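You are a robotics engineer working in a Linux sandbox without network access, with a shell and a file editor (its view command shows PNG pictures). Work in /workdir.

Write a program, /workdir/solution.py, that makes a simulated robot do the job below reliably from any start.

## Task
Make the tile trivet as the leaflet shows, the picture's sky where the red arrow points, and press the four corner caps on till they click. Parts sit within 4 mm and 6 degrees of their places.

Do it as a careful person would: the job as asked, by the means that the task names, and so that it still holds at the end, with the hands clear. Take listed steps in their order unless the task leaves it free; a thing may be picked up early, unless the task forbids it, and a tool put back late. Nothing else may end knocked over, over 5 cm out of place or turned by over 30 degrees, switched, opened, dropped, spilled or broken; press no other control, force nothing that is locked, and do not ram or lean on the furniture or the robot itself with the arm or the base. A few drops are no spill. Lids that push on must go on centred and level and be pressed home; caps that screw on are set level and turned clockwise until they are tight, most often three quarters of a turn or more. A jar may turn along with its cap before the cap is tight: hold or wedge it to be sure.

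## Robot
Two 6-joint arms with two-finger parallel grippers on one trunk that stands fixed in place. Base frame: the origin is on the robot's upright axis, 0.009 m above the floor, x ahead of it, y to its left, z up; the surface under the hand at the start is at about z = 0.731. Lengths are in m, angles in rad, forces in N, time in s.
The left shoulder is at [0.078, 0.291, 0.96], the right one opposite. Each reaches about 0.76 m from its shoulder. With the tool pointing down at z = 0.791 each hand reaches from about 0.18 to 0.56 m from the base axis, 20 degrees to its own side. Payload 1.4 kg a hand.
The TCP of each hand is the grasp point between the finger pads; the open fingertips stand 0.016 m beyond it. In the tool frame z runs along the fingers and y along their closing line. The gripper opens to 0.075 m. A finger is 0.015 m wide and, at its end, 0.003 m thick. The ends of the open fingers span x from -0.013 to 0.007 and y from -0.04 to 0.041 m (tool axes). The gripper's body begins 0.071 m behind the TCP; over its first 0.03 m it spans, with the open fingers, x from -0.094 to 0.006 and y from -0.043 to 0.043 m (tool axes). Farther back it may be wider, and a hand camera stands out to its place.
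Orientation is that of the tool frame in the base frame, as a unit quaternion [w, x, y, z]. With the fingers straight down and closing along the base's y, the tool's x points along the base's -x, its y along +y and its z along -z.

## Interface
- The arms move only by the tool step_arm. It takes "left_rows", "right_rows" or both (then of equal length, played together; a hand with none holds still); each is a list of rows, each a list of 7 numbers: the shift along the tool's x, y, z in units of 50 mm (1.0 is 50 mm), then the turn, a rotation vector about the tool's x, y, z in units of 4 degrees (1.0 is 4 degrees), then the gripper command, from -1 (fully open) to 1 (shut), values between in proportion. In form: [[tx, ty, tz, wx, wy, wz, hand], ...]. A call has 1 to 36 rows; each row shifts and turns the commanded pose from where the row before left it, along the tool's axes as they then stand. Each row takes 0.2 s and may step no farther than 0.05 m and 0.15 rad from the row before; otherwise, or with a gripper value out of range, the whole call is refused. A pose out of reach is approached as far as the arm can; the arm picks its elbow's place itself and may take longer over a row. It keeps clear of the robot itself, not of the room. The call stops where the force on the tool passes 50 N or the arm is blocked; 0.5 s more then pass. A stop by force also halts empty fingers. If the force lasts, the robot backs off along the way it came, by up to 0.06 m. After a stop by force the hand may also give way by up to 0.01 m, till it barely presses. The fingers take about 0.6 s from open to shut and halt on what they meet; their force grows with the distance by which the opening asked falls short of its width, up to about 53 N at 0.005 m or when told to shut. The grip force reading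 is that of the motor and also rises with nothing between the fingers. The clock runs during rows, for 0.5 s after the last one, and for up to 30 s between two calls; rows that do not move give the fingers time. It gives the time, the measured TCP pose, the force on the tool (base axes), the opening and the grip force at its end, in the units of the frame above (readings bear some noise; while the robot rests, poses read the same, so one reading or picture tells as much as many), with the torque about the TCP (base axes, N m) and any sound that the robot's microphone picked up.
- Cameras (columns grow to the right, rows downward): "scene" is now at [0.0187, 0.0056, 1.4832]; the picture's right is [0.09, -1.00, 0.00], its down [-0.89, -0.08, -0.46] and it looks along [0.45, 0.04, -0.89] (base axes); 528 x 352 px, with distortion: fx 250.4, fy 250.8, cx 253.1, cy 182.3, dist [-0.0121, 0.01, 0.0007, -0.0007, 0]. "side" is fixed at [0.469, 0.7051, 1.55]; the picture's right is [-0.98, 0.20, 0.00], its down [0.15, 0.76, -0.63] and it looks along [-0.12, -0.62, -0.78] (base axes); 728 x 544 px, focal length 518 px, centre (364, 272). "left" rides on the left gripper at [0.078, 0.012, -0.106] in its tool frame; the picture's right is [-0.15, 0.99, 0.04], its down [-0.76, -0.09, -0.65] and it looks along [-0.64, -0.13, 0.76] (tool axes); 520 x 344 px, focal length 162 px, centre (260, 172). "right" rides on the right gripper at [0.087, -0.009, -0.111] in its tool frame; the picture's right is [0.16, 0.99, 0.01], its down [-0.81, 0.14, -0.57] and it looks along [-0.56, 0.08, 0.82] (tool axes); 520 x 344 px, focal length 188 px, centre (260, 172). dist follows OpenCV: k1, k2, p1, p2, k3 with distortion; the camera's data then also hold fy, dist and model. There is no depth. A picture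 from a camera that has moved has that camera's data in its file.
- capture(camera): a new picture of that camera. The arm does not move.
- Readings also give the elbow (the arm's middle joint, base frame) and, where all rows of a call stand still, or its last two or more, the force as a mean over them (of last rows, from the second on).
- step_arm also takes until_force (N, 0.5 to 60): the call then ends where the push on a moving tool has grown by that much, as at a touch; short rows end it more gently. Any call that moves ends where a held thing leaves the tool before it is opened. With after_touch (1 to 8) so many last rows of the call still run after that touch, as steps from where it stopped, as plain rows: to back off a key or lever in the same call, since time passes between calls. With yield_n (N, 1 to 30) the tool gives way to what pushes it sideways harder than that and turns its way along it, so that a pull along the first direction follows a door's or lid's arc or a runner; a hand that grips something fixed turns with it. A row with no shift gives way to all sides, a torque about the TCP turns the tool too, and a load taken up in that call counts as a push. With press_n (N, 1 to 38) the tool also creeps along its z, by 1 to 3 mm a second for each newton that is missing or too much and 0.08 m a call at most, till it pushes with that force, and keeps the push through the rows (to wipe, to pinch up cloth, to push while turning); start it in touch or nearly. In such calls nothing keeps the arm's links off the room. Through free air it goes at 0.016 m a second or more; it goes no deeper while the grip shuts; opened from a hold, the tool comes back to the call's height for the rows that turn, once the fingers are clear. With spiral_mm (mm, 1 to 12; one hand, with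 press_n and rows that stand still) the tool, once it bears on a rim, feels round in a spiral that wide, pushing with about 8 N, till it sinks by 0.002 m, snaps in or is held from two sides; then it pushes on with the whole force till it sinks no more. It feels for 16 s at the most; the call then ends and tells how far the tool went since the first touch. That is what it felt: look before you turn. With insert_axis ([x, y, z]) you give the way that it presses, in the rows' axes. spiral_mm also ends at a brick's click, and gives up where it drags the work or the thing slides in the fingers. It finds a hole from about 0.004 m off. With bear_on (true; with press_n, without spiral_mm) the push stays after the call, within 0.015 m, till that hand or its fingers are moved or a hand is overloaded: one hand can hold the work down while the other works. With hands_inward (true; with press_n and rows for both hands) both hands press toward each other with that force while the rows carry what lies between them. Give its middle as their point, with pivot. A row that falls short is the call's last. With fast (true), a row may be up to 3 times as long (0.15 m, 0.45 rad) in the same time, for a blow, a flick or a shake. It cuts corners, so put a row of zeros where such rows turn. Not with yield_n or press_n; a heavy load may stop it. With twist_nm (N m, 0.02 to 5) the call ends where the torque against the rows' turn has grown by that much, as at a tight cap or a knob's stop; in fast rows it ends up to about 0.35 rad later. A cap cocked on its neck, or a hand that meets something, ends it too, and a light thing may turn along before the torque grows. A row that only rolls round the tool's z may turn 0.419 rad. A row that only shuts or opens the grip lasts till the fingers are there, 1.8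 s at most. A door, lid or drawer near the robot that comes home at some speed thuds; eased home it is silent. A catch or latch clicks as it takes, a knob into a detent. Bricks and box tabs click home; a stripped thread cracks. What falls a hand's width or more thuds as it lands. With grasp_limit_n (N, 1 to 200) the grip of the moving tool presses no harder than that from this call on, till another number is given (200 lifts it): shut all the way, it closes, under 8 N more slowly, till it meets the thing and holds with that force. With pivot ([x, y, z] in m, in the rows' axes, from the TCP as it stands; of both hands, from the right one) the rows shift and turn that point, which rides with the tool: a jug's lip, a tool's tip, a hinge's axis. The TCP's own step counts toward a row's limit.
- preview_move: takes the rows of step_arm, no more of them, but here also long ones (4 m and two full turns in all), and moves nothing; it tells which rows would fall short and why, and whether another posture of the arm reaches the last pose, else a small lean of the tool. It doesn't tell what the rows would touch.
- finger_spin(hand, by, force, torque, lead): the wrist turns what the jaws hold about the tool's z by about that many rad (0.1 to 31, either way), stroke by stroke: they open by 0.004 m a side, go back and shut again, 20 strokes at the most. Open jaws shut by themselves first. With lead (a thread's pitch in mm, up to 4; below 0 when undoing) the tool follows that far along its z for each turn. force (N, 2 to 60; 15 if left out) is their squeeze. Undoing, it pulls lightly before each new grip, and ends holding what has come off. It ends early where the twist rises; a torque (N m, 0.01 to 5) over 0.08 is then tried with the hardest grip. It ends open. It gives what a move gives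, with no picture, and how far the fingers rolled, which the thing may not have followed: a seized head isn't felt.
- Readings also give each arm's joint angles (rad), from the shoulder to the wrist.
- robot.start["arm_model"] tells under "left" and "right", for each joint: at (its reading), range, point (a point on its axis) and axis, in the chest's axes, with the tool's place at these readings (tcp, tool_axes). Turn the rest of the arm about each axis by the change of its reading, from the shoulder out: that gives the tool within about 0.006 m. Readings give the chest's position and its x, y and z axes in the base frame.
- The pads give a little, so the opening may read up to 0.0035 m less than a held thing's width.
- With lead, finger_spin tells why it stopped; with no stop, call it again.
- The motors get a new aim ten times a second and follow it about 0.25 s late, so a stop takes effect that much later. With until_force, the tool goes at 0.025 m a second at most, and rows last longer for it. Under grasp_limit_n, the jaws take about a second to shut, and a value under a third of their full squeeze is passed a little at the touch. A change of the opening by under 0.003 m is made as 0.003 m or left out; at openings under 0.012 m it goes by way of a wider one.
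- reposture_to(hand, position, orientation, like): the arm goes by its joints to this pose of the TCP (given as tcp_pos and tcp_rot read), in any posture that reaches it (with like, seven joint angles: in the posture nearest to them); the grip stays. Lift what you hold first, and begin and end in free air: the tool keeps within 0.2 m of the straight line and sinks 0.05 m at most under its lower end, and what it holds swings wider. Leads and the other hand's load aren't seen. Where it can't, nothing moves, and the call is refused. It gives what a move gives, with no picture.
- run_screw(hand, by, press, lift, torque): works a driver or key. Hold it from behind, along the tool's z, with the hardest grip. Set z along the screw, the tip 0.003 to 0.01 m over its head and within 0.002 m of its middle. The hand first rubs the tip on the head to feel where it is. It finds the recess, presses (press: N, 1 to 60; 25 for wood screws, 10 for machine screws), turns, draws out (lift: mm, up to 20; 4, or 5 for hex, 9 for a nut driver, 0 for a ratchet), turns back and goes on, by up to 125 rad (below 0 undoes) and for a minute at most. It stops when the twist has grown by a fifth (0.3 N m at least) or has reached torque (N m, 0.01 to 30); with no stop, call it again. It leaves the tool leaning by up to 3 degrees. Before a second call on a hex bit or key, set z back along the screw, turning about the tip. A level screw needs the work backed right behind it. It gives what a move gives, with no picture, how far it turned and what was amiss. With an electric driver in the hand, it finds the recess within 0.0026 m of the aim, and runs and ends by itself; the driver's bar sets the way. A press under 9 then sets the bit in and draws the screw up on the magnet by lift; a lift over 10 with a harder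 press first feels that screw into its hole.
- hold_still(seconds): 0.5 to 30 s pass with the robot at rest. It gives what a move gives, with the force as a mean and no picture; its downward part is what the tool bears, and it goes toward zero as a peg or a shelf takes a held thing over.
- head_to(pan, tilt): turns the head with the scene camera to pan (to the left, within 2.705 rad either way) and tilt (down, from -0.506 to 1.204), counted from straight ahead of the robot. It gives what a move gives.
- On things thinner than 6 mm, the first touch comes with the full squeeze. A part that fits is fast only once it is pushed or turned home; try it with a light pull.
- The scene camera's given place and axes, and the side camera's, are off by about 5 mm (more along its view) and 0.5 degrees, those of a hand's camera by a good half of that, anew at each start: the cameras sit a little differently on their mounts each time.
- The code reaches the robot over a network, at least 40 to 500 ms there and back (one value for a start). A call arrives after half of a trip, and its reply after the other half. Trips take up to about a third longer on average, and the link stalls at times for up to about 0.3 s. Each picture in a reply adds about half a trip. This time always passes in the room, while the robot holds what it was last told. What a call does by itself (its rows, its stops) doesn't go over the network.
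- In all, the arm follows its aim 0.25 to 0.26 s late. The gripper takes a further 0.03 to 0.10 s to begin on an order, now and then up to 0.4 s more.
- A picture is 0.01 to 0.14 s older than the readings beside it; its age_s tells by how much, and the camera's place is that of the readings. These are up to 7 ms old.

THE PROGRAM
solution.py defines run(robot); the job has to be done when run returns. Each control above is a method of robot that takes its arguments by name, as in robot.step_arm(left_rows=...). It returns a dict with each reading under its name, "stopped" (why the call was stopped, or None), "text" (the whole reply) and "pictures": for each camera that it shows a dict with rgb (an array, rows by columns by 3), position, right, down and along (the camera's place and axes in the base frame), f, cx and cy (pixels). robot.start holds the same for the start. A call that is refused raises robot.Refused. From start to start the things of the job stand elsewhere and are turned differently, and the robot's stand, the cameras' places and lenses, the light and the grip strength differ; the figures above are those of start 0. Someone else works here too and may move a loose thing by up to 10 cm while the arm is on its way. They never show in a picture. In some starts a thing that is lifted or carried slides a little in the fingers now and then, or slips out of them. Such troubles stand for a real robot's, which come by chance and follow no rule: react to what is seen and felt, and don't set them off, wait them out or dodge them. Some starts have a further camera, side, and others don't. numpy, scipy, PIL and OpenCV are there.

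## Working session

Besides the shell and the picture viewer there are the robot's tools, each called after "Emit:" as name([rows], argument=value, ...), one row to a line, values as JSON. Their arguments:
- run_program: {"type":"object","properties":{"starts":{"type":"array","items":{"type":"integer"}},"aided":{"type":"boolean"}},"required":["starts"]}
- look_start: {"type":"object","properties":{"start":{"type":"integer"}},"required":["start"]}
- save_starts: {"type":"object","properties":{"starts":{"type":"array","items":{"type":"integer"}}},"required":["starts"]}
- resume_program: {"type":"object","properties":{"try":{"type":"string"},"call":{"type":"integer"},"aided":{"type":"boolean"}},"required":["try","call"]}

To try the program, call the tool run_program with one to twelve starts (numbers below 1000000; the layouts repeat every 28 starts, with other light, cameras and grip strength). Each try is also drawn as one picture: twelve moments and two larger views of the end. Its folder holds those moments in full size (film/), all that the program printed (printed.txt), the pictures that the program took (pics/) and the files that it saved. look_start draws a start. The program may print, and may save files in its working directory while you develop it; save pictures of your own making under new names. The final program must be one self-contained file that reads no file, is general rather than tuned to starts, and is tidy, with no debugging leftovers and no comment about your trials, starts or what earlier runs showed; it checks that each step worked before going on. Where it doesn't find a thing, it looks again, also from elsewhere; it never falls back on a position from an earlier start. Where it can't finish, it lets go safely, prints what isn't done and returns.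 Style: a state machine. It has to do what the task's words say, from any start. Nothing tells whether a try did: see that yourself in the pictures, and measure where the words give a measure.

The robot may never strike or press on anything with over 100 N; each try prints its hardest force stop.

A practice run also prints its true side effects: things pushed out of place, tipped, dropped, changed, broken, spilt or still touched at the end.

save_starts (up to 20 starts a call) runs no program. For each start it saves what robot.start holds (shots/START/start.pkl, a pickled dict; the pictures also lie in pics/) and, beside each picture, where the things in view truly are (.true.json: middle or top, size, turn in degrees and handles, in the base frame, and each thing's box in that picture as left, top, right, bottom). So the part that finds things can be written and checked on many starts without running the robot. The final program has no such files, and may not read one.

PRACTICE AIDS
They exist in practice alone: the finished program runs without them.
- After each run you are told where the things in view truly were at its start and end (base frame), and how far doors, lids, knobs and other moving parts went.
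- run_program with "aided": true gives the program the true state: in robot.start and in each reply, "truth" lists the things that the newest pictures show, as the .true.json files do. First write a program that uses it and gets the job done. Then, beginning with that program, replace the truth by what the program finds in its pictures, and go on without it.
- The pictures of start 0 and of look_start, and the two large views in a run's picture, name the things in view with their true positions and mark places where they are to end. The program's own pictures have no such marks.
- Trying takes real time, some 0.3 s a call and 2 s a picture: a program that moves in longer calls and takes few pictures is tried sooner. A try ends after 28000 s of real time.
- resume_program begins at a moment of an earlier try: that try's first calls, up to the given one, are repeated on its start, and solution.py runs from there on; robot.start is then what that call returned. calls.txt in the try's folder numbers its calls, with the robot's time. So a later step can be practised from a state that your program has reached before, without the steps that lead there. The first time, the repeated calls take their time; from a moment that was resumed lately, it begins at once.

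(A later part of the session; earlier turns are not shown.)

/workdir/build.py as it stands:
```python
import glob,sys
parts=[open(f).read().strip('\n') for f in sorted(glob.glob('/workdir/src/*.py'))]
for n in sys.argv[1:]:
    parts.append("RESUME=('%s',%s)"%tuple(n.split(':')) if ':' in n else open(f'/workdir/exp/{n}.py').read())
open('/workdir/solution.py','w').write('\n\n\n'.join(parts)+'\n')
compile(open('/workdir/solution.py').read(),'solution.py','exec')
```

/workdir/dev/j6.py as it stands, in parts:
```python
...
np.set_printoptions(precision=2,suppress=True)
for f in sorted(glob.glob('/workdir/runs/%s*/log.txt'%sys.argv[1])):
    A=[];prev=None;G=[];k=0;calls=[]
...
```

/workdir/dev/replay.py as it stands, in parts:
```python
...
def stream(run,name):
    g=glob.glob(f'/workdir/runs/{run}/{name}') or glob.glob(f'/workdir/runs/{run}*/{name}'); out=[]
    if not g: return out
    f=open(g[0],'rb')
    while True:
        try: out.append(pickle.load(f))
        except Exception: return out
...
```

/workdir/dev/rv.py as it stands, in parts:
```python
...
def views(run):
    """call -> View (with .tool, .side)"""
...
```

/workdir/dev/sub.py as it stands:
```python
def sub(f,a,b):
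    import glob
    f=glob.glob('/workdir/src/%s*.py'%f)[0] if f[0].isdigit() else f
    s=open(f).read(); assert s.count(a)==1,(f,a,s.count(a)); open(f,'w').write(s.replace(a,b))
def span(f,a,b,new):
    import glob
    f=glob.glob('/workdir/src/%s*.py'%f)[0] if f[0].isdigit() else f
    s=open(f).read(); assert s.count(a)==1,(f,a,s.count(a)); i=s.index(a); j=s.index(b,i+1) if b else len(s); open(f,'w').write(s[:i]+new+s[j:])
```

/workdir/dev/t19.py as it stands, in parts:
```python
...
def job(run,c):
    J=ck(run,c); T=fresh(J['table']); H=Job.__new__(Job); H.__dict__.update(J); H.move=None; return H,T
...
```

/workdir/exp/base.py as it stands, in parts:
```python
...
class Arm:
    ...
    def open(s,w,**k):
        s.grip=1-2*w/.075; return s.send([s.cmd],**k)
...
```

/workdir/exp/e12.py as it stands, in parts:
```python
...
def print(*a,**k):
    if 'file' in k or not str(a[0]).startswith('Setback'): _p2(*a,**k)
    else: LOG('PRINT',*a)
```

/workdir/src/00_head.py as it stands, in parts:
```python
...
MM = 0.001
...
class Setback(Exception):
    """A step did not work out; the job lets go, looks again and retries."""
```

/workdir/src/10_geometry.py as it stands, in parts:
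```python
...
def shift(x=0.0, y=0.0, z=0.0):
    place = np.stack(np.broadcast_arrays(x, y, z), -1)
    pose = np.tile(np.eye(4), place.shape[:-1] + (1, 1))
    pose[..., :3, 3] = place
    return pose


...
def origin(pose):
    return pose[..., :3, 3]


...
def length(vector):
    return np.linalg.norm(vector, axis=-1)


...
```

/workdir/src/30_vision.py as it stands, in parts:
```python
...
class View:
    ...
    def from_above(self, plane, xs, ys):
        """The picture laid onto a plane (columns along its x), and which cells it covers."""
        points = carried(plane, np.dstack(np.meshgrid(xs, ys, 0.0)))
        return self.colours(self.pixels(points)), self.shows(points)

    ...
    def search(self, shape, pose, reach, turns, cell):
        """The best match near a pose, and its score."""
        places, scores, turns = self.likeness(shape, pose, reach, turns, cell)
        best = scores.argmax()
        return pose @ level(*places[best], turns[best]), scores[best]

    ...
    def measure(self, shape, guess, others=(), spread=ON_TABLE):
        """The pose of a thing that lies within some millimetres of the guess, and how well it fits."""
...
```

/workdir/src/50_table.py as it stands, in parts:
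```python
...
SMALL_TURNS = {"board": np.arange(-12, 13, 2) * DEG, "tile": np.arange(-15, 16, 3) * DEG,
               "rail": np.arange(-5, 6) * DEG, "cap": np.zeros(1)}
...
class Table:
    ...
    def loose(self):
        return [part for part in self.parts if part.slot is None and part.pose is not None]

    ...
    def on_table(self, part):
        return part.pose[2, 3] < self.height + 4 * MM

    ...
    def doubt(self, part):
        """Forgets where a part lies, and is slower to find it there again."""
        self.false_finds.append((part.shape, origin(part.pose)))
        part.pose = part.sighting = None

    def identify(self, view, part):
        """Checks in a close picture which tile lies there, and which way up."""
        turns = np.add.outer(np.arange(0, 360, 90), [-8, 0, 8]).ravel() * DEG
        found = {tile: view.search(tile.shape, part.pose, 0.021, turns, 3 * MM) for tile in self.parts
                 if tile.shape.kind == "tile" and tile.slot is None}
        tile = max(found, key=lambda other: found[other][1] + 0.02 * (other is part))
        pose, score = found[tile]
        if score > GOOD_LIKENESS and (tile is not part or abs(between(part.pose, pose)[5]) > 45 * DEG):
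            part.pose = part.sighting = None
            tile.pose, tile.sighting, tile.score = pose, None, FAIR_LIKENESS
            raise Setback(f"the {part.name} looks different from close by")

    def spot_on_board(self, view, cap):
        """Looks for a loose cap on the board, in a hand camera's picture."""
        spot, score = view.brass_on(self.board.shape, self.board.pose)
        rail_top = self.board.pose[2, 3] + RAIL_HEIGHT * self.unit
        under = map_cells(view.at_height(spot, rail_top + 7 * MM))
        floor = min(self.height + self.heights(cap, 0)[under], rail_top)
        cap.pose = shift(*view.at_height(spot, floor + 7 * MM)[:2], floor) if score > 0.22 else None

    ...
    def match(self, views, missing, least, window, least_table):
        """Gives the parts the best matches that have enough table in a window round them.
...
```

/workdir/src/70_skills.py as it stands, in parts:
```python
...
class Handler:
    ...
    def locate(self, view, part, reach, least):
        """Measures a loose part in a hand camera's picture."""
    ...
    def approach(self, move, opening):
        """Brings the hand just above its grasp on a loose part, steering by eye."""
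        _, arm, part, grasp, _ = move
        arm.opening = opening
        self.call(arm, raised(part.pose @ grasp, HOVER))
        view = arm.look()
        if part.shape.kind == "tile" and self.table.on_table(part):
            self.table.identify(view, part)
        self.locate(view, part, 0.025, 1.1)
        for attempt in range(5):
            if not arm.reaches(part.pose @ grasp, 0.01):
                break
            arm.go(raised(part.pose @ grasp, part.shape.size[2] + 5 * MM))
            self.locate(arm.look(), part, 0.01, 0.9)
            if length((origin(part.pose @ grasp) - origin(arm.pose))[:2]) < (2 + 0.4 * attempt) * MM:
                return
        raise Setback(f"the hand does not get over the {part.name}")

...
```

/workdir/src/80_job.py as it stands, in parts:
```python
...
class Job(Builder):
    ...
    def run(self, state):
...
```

View /workdir/v/a.png

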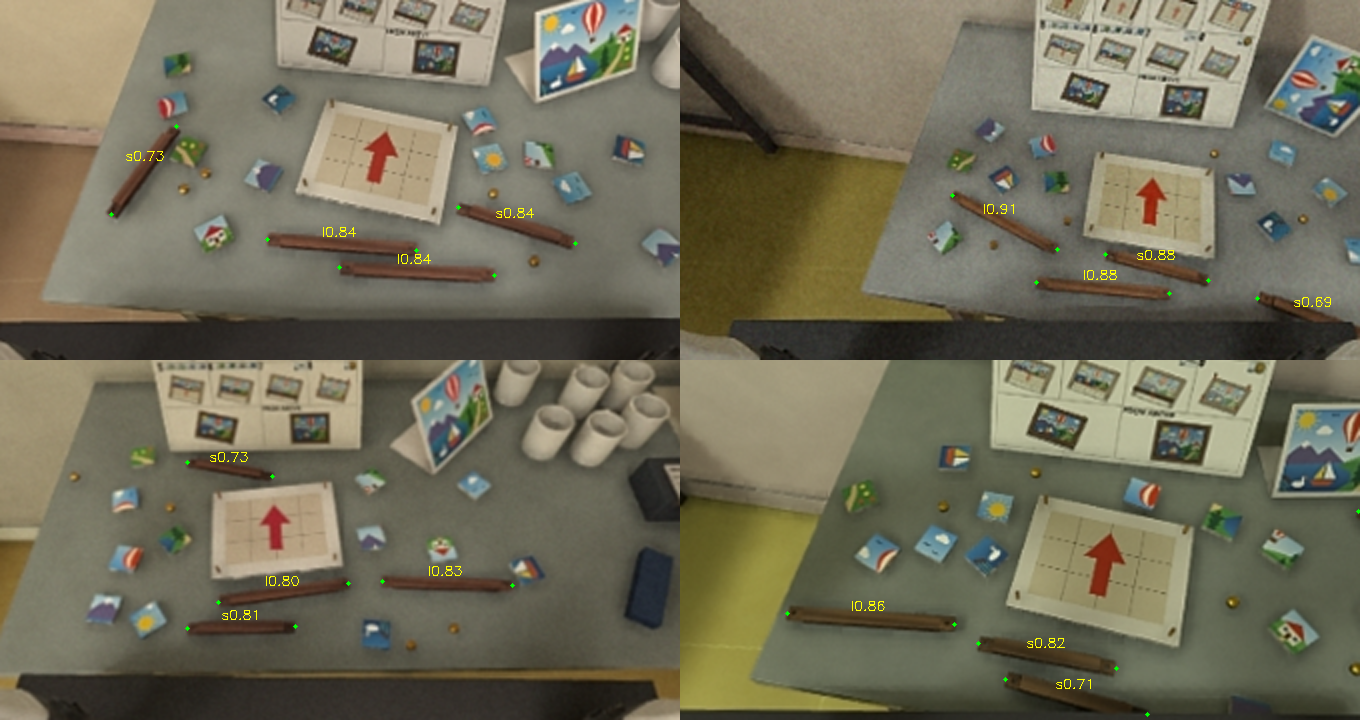

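```bash
cd /workdir/dev; python - <<'E'
from sub import *
sub('50','    def identify(self, view, part):','    def identify_tile(self, view, part):')
sub('50','''    def spot_on_board(''','''    def identify_rail(self, view, part):
        """Checks in a close picture that a rail is as long as thought; if not, forgets them all."""
        rails, shares = [rail for rail in self.parts if rail.shape.kind == "rail" and rail.slot is None], {}
        for shape in {rail.shape for rail in rails}:
            guess, _ = view.search(shape, part.pose, (0.03, 0.004), SMALL_TURNS["rail"], 3 * MM)
            _, shares[shape] = view.measure(shape, guess)
        if max(shares.values()) > max(shares[part.shape], view.measure(part.shape, part.pose)[1]) + 0.08:
            self.doubt(part)
            for rail in rails:
                rail.pose = rail.sighting = None
            raise Setback(f"the {part.name} looks different from close by")

    def spot_on_board(''')
sub('70','''            self.table.identify(view, part)
        self.locate(view, part, 0.025, 1.1)
''','''            self.table.identify_tile(view, part)
        self.locate(view, part, 0.025, 1.1)
        if part.shape.kind == "rail" and self.table.on_table(part):
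            self.table.identify_rail(view, part)
''')
E
cat > t30.py <<'E'
from t19 import *
import re
def one(run):
    V=views(run); out=[]; n=0
    fits=[f for f in stream(run,'fits.pkl') if f[1]=='rail']
    for l in open(f'/workdir/runs/{run}/log.txt'):
        m=re.match(r'(\d+) +STATE +move .* (short|long) rail \[([^]]*)\]',l)
        if m:
            f=[f for f in fits if f[0]>int(m[1])]
            if not f: continue
            H,T=job(run,int(m[1])); xy=np.array(m[3].split(),float)*MM
            p=min(T.loose(),key=lambda p:length(origin(p.pose)[:2]-xy)); v=V[f[0][0]]; n+=1
            try:
                H.locate(v,p,.025,1.1)
                if T.on_table(p): T.identify_rail(v,p)
            except Setback as e: out.append('%d %s'%(f[0][0],str(e)[-14:]))
    return run+' %d '%n+'; '.join(out[:8])
from multiprocessing import Pool
print(' | '.join(Pool(2).map(one,[os.path.basename(r) for r in sorted(glob.glob('/workdir/runs/031*')+glob.glob('/workdir/runs/02[4689]*'))])))
E
python t30.py 2>&1 | tail -5 | sed 's/_start/_/g'; cd ..; python build.py rec
```

```text
024_14 7  | 024_3 4  | 026_40 5  | 026_43 6  | 026_51 7  | 026_53 7 115 re it was seen | 026_55 6  | 026_57 10 152 re it was seen | 028_2 8  | 028_4 7  | 028_6 11 216 re it was seen | 028_7 4  | 029_10 5 154 re it was seen | 029_11 6  | 029_16 5  | 029_4 6  | 029_8 4  | 029_9 7  | 031_45 5  | 031_47 4  | 031_48 5  | 031_49 4  | 031_52 23 137  from close by; 430  from close by; 455  from close by; 534 re it was seen; 542  from close by; 598  from close by; 631  from close by; 662  from close by | 031_54 5  | 031_68 5  | 031_81 4 
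```

Emit:
run_program(starts=[80,56,58,59,60,61,62,63,64,65,66,67])

```text
start 80: the program ran to its end; ended at 1856 s after 1160 calls; force stops 0; side effects: none; picture: runs/032_start80/film.png
truly, at the start (base frame, m): trivet board middle [0.482, 0.033, 0.754], turned -91.0 degrees; short rail middle [0.347, 0.265, 0.744], turned -74.0 degrees; long rail middle [0.29, -0.051, 0.744], turned -83.0 degrees; short rail middle [0.378, -0.245, 0.744], turned -107.0 degrees; long rail middle [0.325, 0.045, 0.744], turned -87.0 degrees; sun tile middle [0.553, 0.286, 0.742], turned 62.0 degrees; cloud tile middle [0.512, 0.35, 0.742], turned 98.0 degrees; balloon tile middle [0.503, -0.126, 0.742], turned 85.0 degrees; birds tile middle [0.616, 0.338, 0.742], turned -9.0 degrees; peak tile middle [0.645, -0.231, 0.742], turned -129.0 degrees; ridge tile middle [0.634, -0.144, 0.742], turned 76.0 degrees; basket tile middle [0.408, 0.428, 0.742], turned -116.0 degrees; house tile middle [0.272, 0.306, 0.742], turned -164.0 degrees; swan tile middle [0.502, -0.284, 0.742], turned -40.0 degrees; boat tile middle [0.448, 0.34, 0.742], turned 22.0 degrees; fir tile middle [0.532, -0.209, 0.742], turned 24.0 degrees
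truly, at the end (base frame, m): trivet board middle [0.448, 0.053, 0.754], turned -75.0 degrees; short rail middle [0.422, 0.149, 0.757], turned 15.0 degrees; long rail middle [0.523, 0.073, 0.757], turned -75.0 degrees; short rail middle [0.475, -0.044, 0.757], turned -165.0 degrees; long rail middle [0.373, 0.032, 0.757], turned -75.0 degrees; sun tile middle [0.474, 0.131, 0.755], turned -75.0 degrees; cloud tile middle [0.486, 0.088, 0.755], turned -75.0 degrees; balloon tile middle [0.498, 0.045, 0.755], turned -75.0 degrees; birds tile middle [0.511, -0.001, 0.755], turned -75.0 degrees; peak tile middle [0.431, 0.119, 0.755], turned -75.0 degrees; ridge tile middle [0.443, 0.076, 0.755], turned -75.0 degrees; basket tile middle [0.455, 0.033, 0.755], turned -75.0 degrees; house tile middle [0.467, -0.013, 0.755], turned -75.0 degrees; swan tile middle [0.388, 0.108, 0.755], turned -75.0 degrees; boat tile middle [0.4, 0.064, 0.755], turned -75.0 degrees; fir tile middle [0.412, 0.021, 0.755], turned -74.0 degrees
Setback: the short rail is not where it was seen

start 56: the program ran to its end; ended at 1661 s after 1180 calls; force stops 0; side effects: none; picture: runs/032_start56/film.png
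truly, at the start (base frame, m): trivet board middle [0.423, 0.098, 0.748], turned -85.0 degrees; short rail middle [0.273, 0.358, 0.737], turned -58.0 degrees; long rail middle [0.242, 0.01, 0.737], turned -75.0 degrees; short rail middle [0.389, -0.183, 0.737], turned -66.0 degrees; long rail middle [0.276, 0.066, 0.737], turned -75.0 degrees; sun tile middle [0.574, -0.411, 0.736], turned 89.0 degrees; cloud tile middle [0.481, -0.082, 0.736], turned -70.0 degrees; balloon tile middle [0.331, -0.251, 0.736], turned -4.0 degrees; birds tile middle [0.44, 0.265, 0.736], turned 141.0 degrees; peak tile middle [0.487, -0.222, 0.736], turned -78.0 degrees; ridge tile middle [0.558, 0.35, 0.736], turned 174.0 degrees; basket tile middle [0.233, 0.252, 0.736], turned -57.0 degrees; house tile middle [0.542, -0.28, 0.736], turned 170.0 degrees; swan tile middle [0.495, 0.388, 0.736], turned -90.0 degrees; boat tile middle [0.605, -0.133, 0.736], turned 106.0 degrees; fir tile middle [0.375, 0.299, 0.736], turned 11.0 degrees
truly, at the end (base frame, m): trivet board middle [0.424, 0.099, 0.748], turned -85.0 degrees; short rail middle [0.416, 0.198, 0.75], turned 5.0 degrees; long rail middle [0.348, 0.093, 0.75], turned -85.0 degrees; short rail middle [0.433, -0.001, 0.75], turned 5.0 degrees; long rail middle [0.502, 0.105, 0.75], turned -85.0 degrees; sun tile middle [0.464, 0.171, 0.748], turned -85.0 degrees; cloud tile middle [0.468, 0.126, 0.748], turned -85.0 degrees; balloon tile middle [0.472, 0.082, 0.748], turned -85.0 degrees; birds tile middle [0.476, 0.035, 0.748], turned -85.0 degrees; peak tile middle [0.42, 0.167, 0.748], turned -85.0 degrees; ridge tile middle [0.424, 0.123, 0.748], turned -85.0 degrees; basket tile middle [0.428, 0.078, 0.748],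 turned -85.0 degrees; house tile middle [0.431, 0.031, 0.748], turned -85.0 degrees; swan tile middle [0.376, 0.163, 0.748], turned -85.0 degrees; boat tile middle [0.379, 0.119, 0.748], turned -85.0 degrees; fir tile middle [0.383, 0.075, 0.748], turned -85.0 degrees
Setback: the hand does not get over the cap

start 58: the program ran to its end; ended at 1761 s after 1331 calls; force stops 0; side effects: none; picture: runs/032_start58/film.png
truly, at the start (base frame, m): trivet board middle [0.531, -0.01, 0.763], turned -81.0 degrees; short rail middle [0.333, 0.265, 0.752], turned -75.0 degrees; long rail middle [0.272, 0.073, 0.752], turned -86.0 degrees; short rail middle [0.345, -0.346, 0.752], turned 107.0 degrees; long rail middle [0.348, -0.029, 0.752], turned -83.0 degrees; sun tile middle [0.573, -0.174, 0.75], turned -177.0 degrees; cloud tile middle [0.635, -0.401, 0.75], turned 92.0 degrees; balloon tile middle [0.498, 0.16, 0.75], turned 87.0 degrees; birds tile middle [0.452, 0.244, 0.75], turned -10.0 degrees; peak tile middle [0.601, 0.188, 0.75], turned -51.0 degrees; ridge tile middle [0.549, 0.273, 0.75], turned 180.0 degrees; basket tile middle [0.512, -0.263, 0.75], turned 57.0 degrees; house tile middle [0.467, -0.193, 0.75], turned 1.0 degrees; swan tile middle [0.598, -0.294, 0.75], turned -70.0 degrees; boat tile middle [0.665, 0.362, 0.75], turned -147.0 degrees; fir tile middle [0.507, -0.405, 0.75], turned 86.0 degrees
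truly, at the end (base frame, m): trivet board middle [0.41, -0.085, 0.763], turned -89.0 degrees; short rail middle [0.413, -0.196, 0.766], turned 1.0 degrees; long rail middle [0.324, -0.086, 0.766], turned -89.0 degrees; short rail middle [0.408, 0.026, 0.766], turned -179.0 degrees; long rail middle [0.496, -0.083, 0.766], turned -89.0 degrees; sun tile middle [0.459, -0.008, 0.764], turned -89.0 degrees; cloud tile middle [0.46, -0.057, 0.764], turned -89.0 degrees; balloon tile middle [0.462, -0.107, 0.764], turned -89.0 degrees; birds tile middle [0.463, -0.159, 0.764], turned -89.0 degrees; peak tile middle [0.41, -0.009, 0.764], turned -89.0 degrees; ridge tile middle [0.411, -0.058, 0.764], turned -89.0 degrees; basket tile middle [0.412, -0.108, 0.764], turned -89.0 degrees; house tile middle [0.414, -0.16, 0.764], turned -89.0 degrees; swan tile middle [0.361, -0.01, 0.764], turned -89.0 degrees; boat tile middle [0.361, -0.06, 0.764], turned -89.0 degrees; fir tile middle [0.363, -0.109, 0.764], turned -89.0 degrees
Setback: stopped in row 5 (left hand): the held thing left the tool; the commanded pose is now the measured one
Setback: the rail does not go all the way down

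start 59: the program ran to its end; ended at 2051 s after 1330 calls; force stops 0; side effects: none; picture: runs/032_start59/film.png
truly, at the start (base frame, m): trivet board middle [0.524, 0.058, 0.748], turned -51.0 degrees; short rail middle [0.361, -0.172, 0.738], turned 125.0 degrees; long rail middle [0.281, 0.202, 0.738], turned 123.0 degrees; short rail middle [0.617, -0.265, 0.738], turned -45.0 degrees; long rail middle [0.357, -0.074, 0.738], turned -52.0 degrees; sun tile middle [0.226, 0.138, 0.736], turned -135.0 degrees; cloud tile middle [0.546, -0.354, 0.736], turned 158.0 degrees; balloon tile middle [0.738, -0.308, 0.736], turned 141.0 degrees; birds tile middle [0.628, -0.407, 0.736], turned -78.0 degrees; peak tile middle [0.369, 0.208, 0.736], turned -154.0 degrees; ridge tile middle [0.651, -0.217, 0.736], turned 91.0 degrees; basket tile middle [0.326, 0.372, 0.736], turned -104.0 degrees; house tile middle [0.405, 0.416, 0.736], turned -3.0 degrees; swan tile middle [0.488, 0.343, 0.736], turned 74.0 degrees; boat tile middle [0.775, -0.205, 0.736], turned -67.0 degrees; fir tile middle [0.315, 0.295, 0.736], turned -115.0 degrees
truly, at the end (base frame, m): trivet board middle [0.447, 0.125, 0.748], turned -69.0 degrees; short rail middle [0.411, 0.221, 0.751], turned -159.0 degrees; long rail middle [0.373, 0.097, 0.751], turned 111.0 degrees; short rail middle [0.484, 0.029, 0.751], turned 21.0 degrees; long rail middle [0.522, 0.153, 0.751], turned -69.0 degrees; sun tile middle [0.466, 0.207, 0.749], turned -69.0 degrees; cloud tile middle [0.483, 0.165, 0.749], turned -69.0 degrees; balloon tile middle [0.499, 0.122, 0.749], turned -69.0 degrees; birds tile middle [0.516, 0.077, 0.749], turned -69.0 degrees; peak tile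 middle [0.424, 0.191, 0.749], turned -69.0 degrees; ridge tile middle [0.44, 0.149, 0.749], turned -69.0 degrees; basket tile middle [0.456, 0.106, 0.749], turned -69.0 degrees; house tile middle [0.473, 0.061, 0.749], turned -69.0 degrees; swan tile middle [0.381, 0.175, 0.749], turned -69.0 degrees; boat tile middle [0.397, 0.132, 0.749], turned -69.0 degrees; fir tile middle [0.414, 0.09, 0.749], turned -69.0 degrees
Setback: the hand does not get over the short rail

start 60: the program ran to its end; ended at 1812 s after 1124 calls; force stops 0; side effects: none; picture: runs/032_start60/film.png
truly, at the start (base frame, m): trivet board middle [0.473, -0.072, 0.761], turned -92.0 degrees; short rail middle [0.337, -0.112, 0.749], turned -89.0 degrees; long rail middle [0.269, -0.174, 0.749], turned -86.0 degrees; short rail middle [0.369, -0.346, 0.749], turned 97.0 degrees; long rail middle [0.385, 0.198, 0.749], turned -98.0 degrees; sun tile middle [0.452, 0.227, 0.747], turned 100.0 degrees; cloud tile middle [0.618, 0.17, 0.747], turned 106.0 degrees; balloon tile middle [0.354, -0.493, 0.747], turned 133.0 degrees; birds tile middle [0.532, -0.555, 0.747], turned 110.0 degrees; peak tile middle [0.655, 0.253, 0.747], turned -114.0 degrees; ridge tile middle [0.497, -0.467, 0.747], turned 13.0 degrees; basket tile middle [0.452, -0.318, 0.747], turned -158.0 degrees; house tile middle [0.484, 0.313, 0.747], turned -99.0 degrees; swan tile middle [0.587, -0.273, 0.747], turned -179.0 degrees; boat tile middle [0.56, -0.398, 0.747], turned -157.0 degrees; fir tile middle [0.468, 0.105, 0.747], turned 36.0 degrees
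truly, at the end (base frame, m): trivet board middle [0.441, -0.09, 0.761], turned -75.0 degrees; short rail middle [0.471, -0.198, 0.764], turned -165.0 degrees; long rail middle [0.526, -0.067, 0.764], turned 105.0 degrees; short rail middle [0.413, 0.019, 0.764], turned -165.0 degrees; long rail middle [0.357, -0.112, 0.764], turned 105.0 degrees; sun tile middle [0.472, -0.002, 0.762], turned -75.0 degrees; cloud tile middle [0.485, -0.05, 0.762], turned -75.0 degrees; balloon tile middle [0.498, -0.099, 0.762], turned -75.0 degrees; birds tile middle [0.511, -0.15, 0.762], turned -75.0 degrees; peak tile middle [0.423, -0.015, 0.762], turned -75.0 degrees; ridge tile middle [0.436, -0.063, 0.762], turned -75.0 degrees; basket tile middle [0.449, -0.111, 0.762], turned -75.0 degrees; house tile middle [0.463, -0.163, 0.762], turned -75.0 degrees; swan tile middle [0.375, -0.028, 0.762], turned -75.0 degrees; boat tile middle [0.388, -0.076, 0.762], turned -75.0 degrees; fir tile middle [0.401, -0.124, 0.762], turned -75.0 degrees
Setback: stopped in row 7 (right hand): the held thing left the tool; the commanded pose is now the measured one
Setback: the tile 2 of row 1 is not where it was seen
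Setback: stopped in row 3 (right hand): the held thing left the tool; the commanded pose is now the measured one

start 61: the program ran to its end; ended at 2072 s after 1301 calls; force stops 0; side effects: none; picture: runs/032_start61/film.png
truly, at the start (base frame, m): trivet board middle [0.494, -0.057, 0.757], turned 100.0 degrees; short rail middle [0.381, 0.179, 0.745], turned -92.0 degrees; long rail middle [0.237, -0.131, 0.745], turned -81.0 degrees; short rail middle [0.52, -0.551, 0.745], turned 32.0 degrees; long rail middle [0.308, -0.154, 0.745], turned -74.0 degrees; sun tile middle [0.243, 0.265, 0.743], turned 37.0 degrees; cloud tile middle [0.525, -0.423, 0.743], turned -107.0 degrees; balloon tile middle [0.509, -0.331, 0.743], turned 121.0 degrees; birds tile middle [0.629, 0.4, 0.743], turned -162.0 degrees; peak tile middle [0.433, 0.353, 0.743], turned -72.0 degrees; ridge tile middle [0.488, -0.257, 0.743], turned 7.0 degrees; basket tile middle [0.524, 0.319, 0.743], turned 114.0 degrees; house tile middle [0.4, -0.397, 0.743], turned -57.0 degrees; swan tile middle [0.629, -0.386, 0.743], turned -147.0 degrees; boat tile middle [0.572, 0.239, 0.743], turned -139.0 degrees; fir tile middle [0.592, -0.301, 0.743], turned -90.0 degrees
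truly, at the end (base frame, m): trivet board middle [0.431, -0.128, 0.757], turned 109.0 degrees; short rail middle [0.392, -0.018, 0.76], turned 19.0 degrees; long rail middle [0.345, -0.158, 0.76], turned -71.0 degrees; short rail middle [0.469, -0.238, 0.76], turned 19.0 degrees; long rail middle [0.516, -0.098, 0.76], turned 109.0 degrees; sun tile middle [0.406, -0.221, 0.758], turned 109.0 degrees; cloud tile middle [0.389, -0.172, 0.758], turned 109.0 degrees; balloon tile middle [0.372, -0.123, 0.758], turned 109.0 degrees; birds tile middle [0.354, -0.071, 0.758], turned 109.0 degrees; peak tile middle [0.455, -0.204, 0.758], turned 109.0 degrees; ridge tile middle [0.438, -0.155, 0.758], turned 109.0 degrees; basket tile middle [0.421, -0.106, 0.758], turned 109.0 degrees; house tile middle [0.403, -0.054, 0.758], turned 109.0 degrees; swan tile middle [0.504, -0.187, 0.758], turned 109.0 degrees; boat tile middle [0.487, -0.138, 0.758], turned 109.0 degrees; fir tile middle [0.47, -0.089, 0.758], turned 109.0 degrees
Setback: the short rail is not where it was seen
Setback: the long rail is not where it was seen
Setback: stopped in row 5 (right hand): the held thing left the tool; the commanded pose is now the measured one

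start 62: the program ran to its end; ended at 2278 s after 1538 calls; force stops 0; side effects: none; picture: runs/032_start62/film.png
truly, at the start (base frame, m): trivet board middle [0.501, -0.016, 0.753], turned -83.0 degrees; short rail middle [0.358, 0.327, 0.741], turned 143.0 degrees; long rail middle [0.308, 0.005, 0.741], turned -82.0 degrees; short rail middle [0.363, -0.029, 0.741], turned -78.0 degrees; long rail middle [0.435, -0.334, 0.741], turned -93.0 degrees; sun tile middle [0.645, -0.432, 0.739], turned 6.0 degrees; cloud tile middle [0.499, -0.339, 0.739], turned 31.0 degrees; balloon tile middle [0.407, 0.179, 0.739], turned 5.0 degrees; birds tile middle [0.565, -0.18, 0.739], turned -93.0 degrees; peak tile middle [0.497, -0.25, 0.739], turned -101.0 degrees; ridge tile middle [0.648, -0.195, 0.739], turned -152.0 degrees; basket tile middle [0.511, 0.35, 0.739], turned -144.0 degrees; house tile middle [0.676, 0.399, 0.739], turned 126.0 degrees; swan tile middle [0.554, 0.248, 0.739], turned 118.0 degrees; boat tile middle [0.458, 0.411, 0.739], turned -81.0 degrees; fir tile middle [0.639, -0.332, 0.739], turned 90.0 degrees
truly, at the end (base frame, m): trivet board middle [0.428, -0.012, 0.753], turned -86.0 degrees; short rail middle [0.436, -0.123, 0.756], turned -176.0 degrees; long rail middle [0.515, -0.006, 0.756], turned -86.0 degrees; short rail middle [0.421, 0.099, 0.756], turned 4.0 degrees; long rail middle [0.342, -0.018, 0.756], turned 94.0 degrees; sun tile middle [0.475, 0.068, 0.754], turned -86.0 degrees; cloud tile middle [0.478, 0.018, 0.754], turned -86.0 degrees; balloon tile middle [0.481, -0.032, 0.754], turned -86.0 degrees; birds tile middle [0.485, -0.085, 0.754], turned -86.0 degrees; peak tile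 middle [0.425, 0.064, 0.754], turned -86.0 degrees; ridge tile middle [0.428, 0.015, 0.754], turned -86.0 degrees; basket tile middle [0.432, -0.035, 0.754], turned -86.0 degrees; house tile middle [0.435, -0.088, 0.754], turned -86.0 degrees; swan tile middle [0.375, 0.061, 0.754], turned -86.0 degrees; boat tile middle [0.379, 0.011, 0.754], turned -86.0 degrees; fir tile middle [0.38, -0.039, 0.754], turned -87.0 degrees
Setback: the short rail does not come to rest over its place
Setback: the long rail does not come to rest over its place

start 63: the program ran to its end; ended at 2263 s after 1509 calls; force stops 0; side effects: none; picture: runs/032_start63/film.png
truly, at the start (base frame, m): trivet board middle [0.452, -0.037, 0.76], turned -104.0 degrees; short rail middle [0.434, 0.353, 0.749], turned -24.0 degrees; long rail middle [0.256, -0.089, 0.749], turned -93.0 degrees; short rail middle [0.332, -0.246, 0.749], turned -109.0 degrees; long rail middle [0.3, 0.024, 0.749], turned -94.0 degrees; sun tile middle [0.453, -0.223, 0.747], turned 105.0 degrees; cloud tile middle [0.528, -0.214, 0.747], turned -160.0 degrees; balloon tile middle [0.565, 0.329, 0.747], turned -69.0 degrees; birds tile middle [0.396, -0.349, 0.747], turned 21.0 degrees; peak tile middle [0.421, 0.154, 0.747], turned -26.0 degrees; ridge tile middle [0.295, -0.467, 0.747], turned -53.0 degrees; basket tile middle [0.459, -0.307, 0.747], turned -8.0 degrees; house tile middle [0.318, 0.221, 0.747], turned -60.0 degrees; swan tile middle [0.577, 0.14, 0.747], turned 137.0 degrees; boat tile middle [0.467, -0.461, 0.747], turned 158.0 degrees; fir tile middle [0.659, 0.337, 0.747], turned -75.0 degrees
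truly, at the end (base frame, m): trivet board middle [0.453, -0.038, 0.76], turned -104.0 degrees; short rail middle [0.479, 0.064, 0.763], turned -14.0 degrees; long rail middle [0.531, -0.057, 0.763], turned -104.0 degrees; short rail middle [0.427, -0.139, 0.763], turned 166.0 degrees; long rail middle [0.374, -0.018, 0.763], turned -104.0 degrees; sun tile middle [0.517, 0.02, 0.761], turned -104.0 degrees; cloud tile middle [0.505, -0.025, 0.761], turned -104.0 degrees; balloon tile middle [0.494, -0.07, 0.761], turned -104.0 degrees; birds tile middle [0.482, -0.119, 0.761], turned -104.0 degrees; peak tile middle [0.472, 0.031, 0.761], turned -104.0 degrees; ridge tile middle [0.46, -0.014, 0.761], turned -104.0 degrees; basket tile middle [0.449, -0.059, 0.761], turned -104.0 degrees; house tile middle [0.437, -0.107, 0.761], turned -104.0 degrees; swan tile middle [0.427, 0.043, 0.761], turned -104.0 degrees; boat tile middle [0.415, -0.002, 0.761], turned -104.0 degrees; fir tile middle [0.404, -0.047, 0.761], turned -105.0 degrees
Setback: too few good views of the board
Setback: too few good views of the board
Setback: too few good views of the board
Setback: the short rail is not where it was seen

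start 64: the program ran to its end; ended at 1760 s after 1182 calls; force stops 0; side effects: none; picture: runs/032_start64/film.png
truly, at the start (base frame, m): trivet board middle [0.455, -0.083, 0.758], turned -84.0 degrees; short rail middle [0.35, 0.265, 0.747], turned 110.0 degrees; long rail middle [0.246, -0.037, 0.747], turned -87.0 degrees; short rail middle [0.323, -0.439, 0.747], turned 128.0 degrees; long rail middle [0.319, -0.047, 0.747], turned -91.0 degrees; sun tile middle [0.438, -0.42, 0.745], turned 179.0 degrees; cloud tile middle [0.48, 0.247, 0.745], turned -122.0 degrees; balloon tile middle [0.546, 0.325, 0.745], turned 120.0 degrees; birds tile middle [0.59, -0.483, 0.745], turned 10.0 degrees; peak tile middle [0.411, -0.25, 0.745], turned -16.0 degrees; ridge tile middle [0.492, 0.123, 0.745], turned 126.0 degrees; basket tile middle [0.573, 0.155, 0.745], turned 118.0 degrees; house tile middle [0.293, -0.268, 0.745], turned 72.0 degrees; swan tile middle [0.605, 0.26, 0.745], turned -115.0 degrees; boat tile middle [0.518, -0.395, 0.745], turned -102.0 degrees; fir tile middle [0.495, -0.313, 0.745], turned -134.0 degrees
truly, at the end (base frame, m): trivet board middle [0.455, -0.083, 0.758], turned -84.0 degrees; short rail middle [0.446, 0.019, 0.761], turned -174.0 degrees; long rail middle [0.535, -0.075, 0.761], turned 96.0 degrees; short rail middle [0.465, -0.186, 0.761], turned -174.0 degrees; long rail middle [0.375, -0.091, 0.761], turned -84.0 degrees; sun tile middle [0.496, -0.008, 0.759], turned -84.0 degrees; cloud tile middle [0.5, -0.054, 0.759], turned -84.0 degrees; balloon tile middle [0.504, -0.1, 0.759], turned -84.0 degrees; birds tile middle [0.509, -0.149, 0.759], turned -84.0 degrees; peak tile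 middle [0.45, -0.013, 0.759], turned -84.0 degrees; ridge tile middle [0.454, -0.059, 0.759], turned -85.0 degrees; basket tile middle [0.459, -0.104, 0.759], turned -84.0 degrees; house tile middle [0.463, -0.153, 0.759], turned -84.0 degrees; swan tile middle [0.404, -0.017, 0.759], turned -84.0 degrees; boat tile middle [0.408, -0.063, 0.759], turned -85.0 degrees; fir tile middle [0.413, -0.109, 0.759], turned -85.0 degrees
Setback: stopped in row 4 (right hand): the held thing left the tool; the commanded pose is now the measured one

start 65: the program ran to its end; ended at 1422 s after 1112 calls; force stops 0; side effects: none; picture: runs/032_start65/film.png
truly, at the start (base frame, m): trivet board middle [0.501, -0.082, 0.752], turned -83.0 degrees; short rail middle [0.378, 0.212, 0.741], turned -61.0 degrees; long rail middle [0.286, -0.016, 0.741], turned -83.0 degrees; short rail middle [0.435, -0.334, 0.741], turned -82.0 degrees; long rail middle [0.366, -0.158, 0.741], turned -87.0 degrees; sun tile middle [0.479, 0.301, 0.739], turned -91.0 degrees; cloud tile middle [0.469, 0.095, 0.739], turned 36.0 degrees; balloon tile middle [0.558, 0.328, 0.739], turned 85.0 degrees; birds tile middle [0.686, -0.203, 0.739], turned -85.0 degrees; peak tile middle [0.502, -0.343, 0.739], turned -38.0 degrees; ridge tile middle [0.547, -0.491, 0.739], turned -98.0 degrees; basket tile middle [0.625, -0.483, 0.739], turned -107.0 degrees; house tile middle [0.441, -0.529, 0.739], turned -90.0 degrees; swan tile middle [0.487, 0.187, 0.739], turned -69.0 degrees; boat tile middle [0.65, -0.344, 0.739], turned -19.0 degrees; fir tile middle [0.623, 0.273, 0.739], turned 30.0 degrees
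truly, at the end (base frame, m): trivet board middle [0.435, -0.087, 0.752], turned -74.0 degrees; short rail middle [0.466, -0.191, 0.755], turned 16.0 degrees; long rail middle [0.515, -0.063, 0.755], turned -74.0 degrees; short rail middle [0.405, 0.017, 0.755], turned 16.0 degrees; long rail middle [0.354, -0.111, 0.755], turned -74.0 degrees; sun tile middle [0.462, -0.002, 0.753], turned -74.0 degrees; cloud tile middle [0.475, -0.048, 0.753], turned -74.0 degrees; balloon tile middle [0.489, -0.095, 0.753], turned -74.0 degrees; birds tile middle [0.504, -0.144, 0.753], turned -74.0 degrees; peak tile middle [0.415, -0.015, 0.753], turned -74.0 degrees; ridge tile middle [0.429, -0.062, 0.753], turned -74.0 degrees; basket tile middle [0.443, -0.108, 0.753], turned -74.0 degrees; house tile middle [0.457, -0.158, 0.753], turned -74.0 degrees; swan tile middle [0.369, -0.029, 0.753], turned -74.0 degrees; boat tile middle [0.382, -0.076, 0.753], turned -74.0 degrees; fir tile middle [0.396, -0.122, 0.753], turned -74.0 degrees

start 66: the program ran to its end; ended at 1739 s after 1242 calls; force stops 0; side effects: none; picture: runs/032_start66/film.png
truly, at the start (base frame, m): trivet board middle [0.45, -0.06, 0.757], turned -82.0 degrees; short rail middle [0.347, 0.275, 0.746], turned 110.0 degrees; long rail middle [0.281, -0.036, 0.746], turned -84.0 degrees; short rail middle [0.331, -0.101, 0.746], turned 99.0 degrees; long rail middle [0.354, -0.459, 0.746], turned 94.0 degrees; sun tile middle [0.28, 0.173, 0.744], turned 17.0 degrees; cloud tile middle [0.563, 0.16, 0.744], turned 113.0 degrees; balloon tile middle [0.595, -0.203, 0.744], turned 130.0 degrees; birds tile middle [0.494, 0.15, 0.744], turned 7.0 degrees; peak tile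 middle [0.438, -0.249, 0.744], turned -93.0 degrees; ridge tile middle [0.428, -0.338, 0.744], turned 94.0 degrees; basket tile middle [0.287, -0.409, 0.744], turned -15.0 degrees; house tile middle [0.541, -0.401, 0.744], turned 113.0 degrees; swan tile middle [0.576, -0.539, 0.744], turned 151.0 degrees; boat tile middle [0.364, 0.108, 0.744], turned -104.0 degrees; fir tile middle [0.447, 0.288, 0.744], turned 107.0 degrees
truly, at the end (base frame, m): trivet board middle [0.45, -0.06, 0.757], turned -82.0 degrees; short rail middle [0.436, 0.045, 0.76], turned -172.0 degrees; long rail middle [0.532, -0.049, 0.76], turned 98.0 degrees; short rail middle [0.465, -0.165, 0.76], turned 8.0 degrees; long rail middle [0.369, -0.071, 0.76], turned -82.0 degrees; sun tile middle [0.489, 0.018, 0.758], turned -82.0 degrees; cloud tile middle [0.495, -0.028, 0.758], turned -82.0 degrees; balloon tile middle [0.501, -0.075, 0.758], turned -82.0 degrees; birds tile middle [0.508, -0.125, 0.758], turned -82.0 degrees; peak tile middle [0.442, 0.012, 0.758], turned -82.0 degrees; ridge tile middle [0.448, -0.035, 0.758], turned -82.0 degrees; basket tile middle [0.455, -0.082, 0.758], turned -82.0 degrees; house tile middle [0.461, -0.132, 0.758], turned -82.0 degrees; swan tile middle [0.395, 0.006, 0.758], turned -82.0 degrees; boat tile middle [0.402, -0.041, 0.758], turned -82.0 degrees; fir tile middle [0.407, -0.088, 0.758], turned -82.0 degrees
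Setback: the cap is not where it was seen
Setback: the cap is not where it was seen

start 67: the program ran to its end; ended at 2232 s after 1392 calls; force stops 0; side effects: none; picture: runs/032_start67/film.png
truly, at the start (base frame, m): trivet board middle [0.492, -0.068, 0.75], turned -105.0 degrees; short rail middle [0.494, 0.149, 0.739], turned 164.0 degrees; long rail middle [0.285, -0.073, 0.739], turned -95.0 degrees; short rail middle [0.359, -0.03, 0.739], turned 73.0 degrees; long rail middle [0.347, -0.324, 0.739], turned 87.0 degrees; sun tile middle [0.694, 0.298, 0.737], turned -79.0 degrees; cloud tile middle [0.378, 0.237, 0.737], turned -113.0 degrees; balloon tile middle [0.503, 0.245, 0.737], turned -146.0 degrees; birds tile middle [0.631, 0.214, 0.737], turned 159.0 degrees; peak tile middle [0.615, -0.269, 0.737], turned -106.0 degrees; ridge tile middle [0.249, -0.367, 0.737], turned -122.0 degrees; basket tile middle [0.644, 0.069, 0.737], turned -90.0 degrees; house tile middle [0.495, -0.413, 0.737], turned -23.0 degrees; swan tile middle [0.747, 0.221, 0.737], turned -96.0 degrees; boat tile middle [0.279, -0.494, 0.737], turned -171.0 degrees; fir tile middle [0.504, -0.558, 0.737], turned -177.0 degrees
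truly, at the end (base frame, m): trivet board middle [0.408, -0.051, 0.75], turned -94.0 degrees; short rail middle [0.416, 0.059, 0.753], turned 176.0 degrees; long rail middle [0.323, -0.045, 0.753], turned -94.0 degrees; short rail middle [0.401, -0.161, 0.753], turned -4.0 degrees; long rail middle [0.493, -0.057, 0.753], turned -94.0 degrees; sun tile middle [0.464, 0.021, 0.751], turned -94.0 degrees; cloud tile middle [0.461, -0.028, 0.751], turned -94.0 degrees; balloon tile middle [0.457, -0.077, 0.751], turned -94.0 degrees; birds tile middle [0.453, -0.13, 0.751], turned -94.0 degrees; peak tile middle [0.415, 0.024, 0.751], turned -94.0 degrees; ridge tile middle [0.412, -0.025, 0.751], turned -94.0 degrees; basket tile middle [0.408, -0.074, 0.751], turned -94.0 degrees; house tile middle [0.404, -0.126, 0.751], turned -94.0 degrees; swan tile middle [0.366, 0.028, 0.751], turned -94.0 degrees; boat tile middle [0.363, -0.021, 0.751], turned -94.0 degrees; fir tile middle [0.359, -0.07, 0.751], turned -94.0 degrees
Setback: the board was moved
Setback: stopped in row 3 (left hand): the held thing left the tool; the commanded pose is now the measured one
Setback: stopped in row 3 (right hand): the held thing left the tool; the commanded pose is now the measured one
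```

```bash
cd /workdir && ./sb 032 | sed 's/== 032_start//; s/does not come to rest over its place/norest/g' | cut -c1-200; ./lg 032_start63 0 345 'fit board|CAL \[|PRINT' | awk '/fit board/{printf "%s ",substr($NF,3)} !/fit board/{print substr($0,1,70)}' | cut -c1-260; cd dev; cat > fin.py <<'E'
"""fin.py PREFIX: last hand picture of the trivet, rectified, for each try"""
from t19 import *
def one(run):
    V=views(run); H,T=job(run,99999); c=max(c for c in V if V[c].side!='scene')
    pose,_=V[c].measure(T.board.shape,T.board.pose); u=T.unit
    im=V[c].from_above(pose@shift(z=10*u),np.arange(-135,135,.75)*u,-np.arange(-110,110,.75)*u)[0].clip(0,255).astype(np.uint8)
    cv2.putText(im,run[4:],(4,14),0,.5,(255,255,0),1); return im
from multiprocessing import Pool
ims=Pool(2).map(one,[os.path.basename(r) for r in sorted(glob.glob('/workdir/runs/%s*'%sys.argv[1]))]); ims+=[0*ims[0]]*(-len(ims)%4)
cv2.imwrite('/workdir/v/a.png',np.vstack([np.hstack(ims[i:i+4]) for i in range(0,len(ims),4)])[...,::-1])
E
python fin.py 032
```

```text
56 snaps 4: 1055 notover cap;
58 snaps 4: 255 SLIP;390 rail does not go all way down;
59 snaps 4: 189 notover short rail;
60 snaps 4: 123 SLIP;305 t2r1 notthere;875 SLIP;
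61 snaps 4: 178 short rail notthere;1006 long rail notthere;1151 SLIP;
62 snaps 4: 275 short rail norest;431 long rail norest;
63 snaps 4: 87 too few good views of board;175 too few good views of board;270 too few good views of board;404 short rail notthere;
64 snaps 4: 363 SLIP;
65 snaps 4: 
66 snaps 4: 950 cap notthere;960 cap notthere;
67 snaps 4: 87 board was moved;389 SLIP;1130 SLIP;
80 snaps 4: 173 short rail notthere;
87 88 86 84 88 31 3 75 5 85 79 86 71 66 84 0 0 96 82 95 99 0 96 93 94 8 87 CAL [443.9 -36.6 762] 0.99 [5, 12]
86 84 88 71 79 75 5 85 78 86 71 66 84 0 0 96 82 95 99 0 96 93 94 8 87 CAL [443.9 -36.6 762] 0.99 [5, 12]
86 84 88 71 79 75 5 85 79 86 71 66 84 0 0 96 82 94 99 0 96 93 94 8 87 PRINT Setback: too few good views of the board
88 87 46 48 73 71 63 65 86 52 72 78 62 63 83 0 83 91 81 83 92 89 95 99 97 94 0 95 175 CAL [446.4 -37.9 756.9] 0.99 [2, 13]
41 48 73 71 63 65 86 53 72 79 62 63 83 0 83 91 81 83 92 89 95 99 97 94 0 95 175 PRINT Setback: too few good views of the board
89 89 61 85 59 8 63 75 54 87 74 49 9 97 61 58 0 82 0 8 95 84 99 95 99 85 97 93 0 95 270 CAL [444.2 -35.2 760.4] 0.99 [5, 13]
61 85 59 8 63 75 54 87 74 49 9 97 62 58 0 82 0 8 95 84 99 95 99 84 97 93 0 95 270 CAL [444.1 -34.9 762] 0.99 [4, 13]
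61 85 59 8 63 75 54 87 74 49 9 97 62 58 0 82 0 8 95 84 99 95 99 84 97 93 0 95 270 PRINT Setback: too few good views of the board
87 
```

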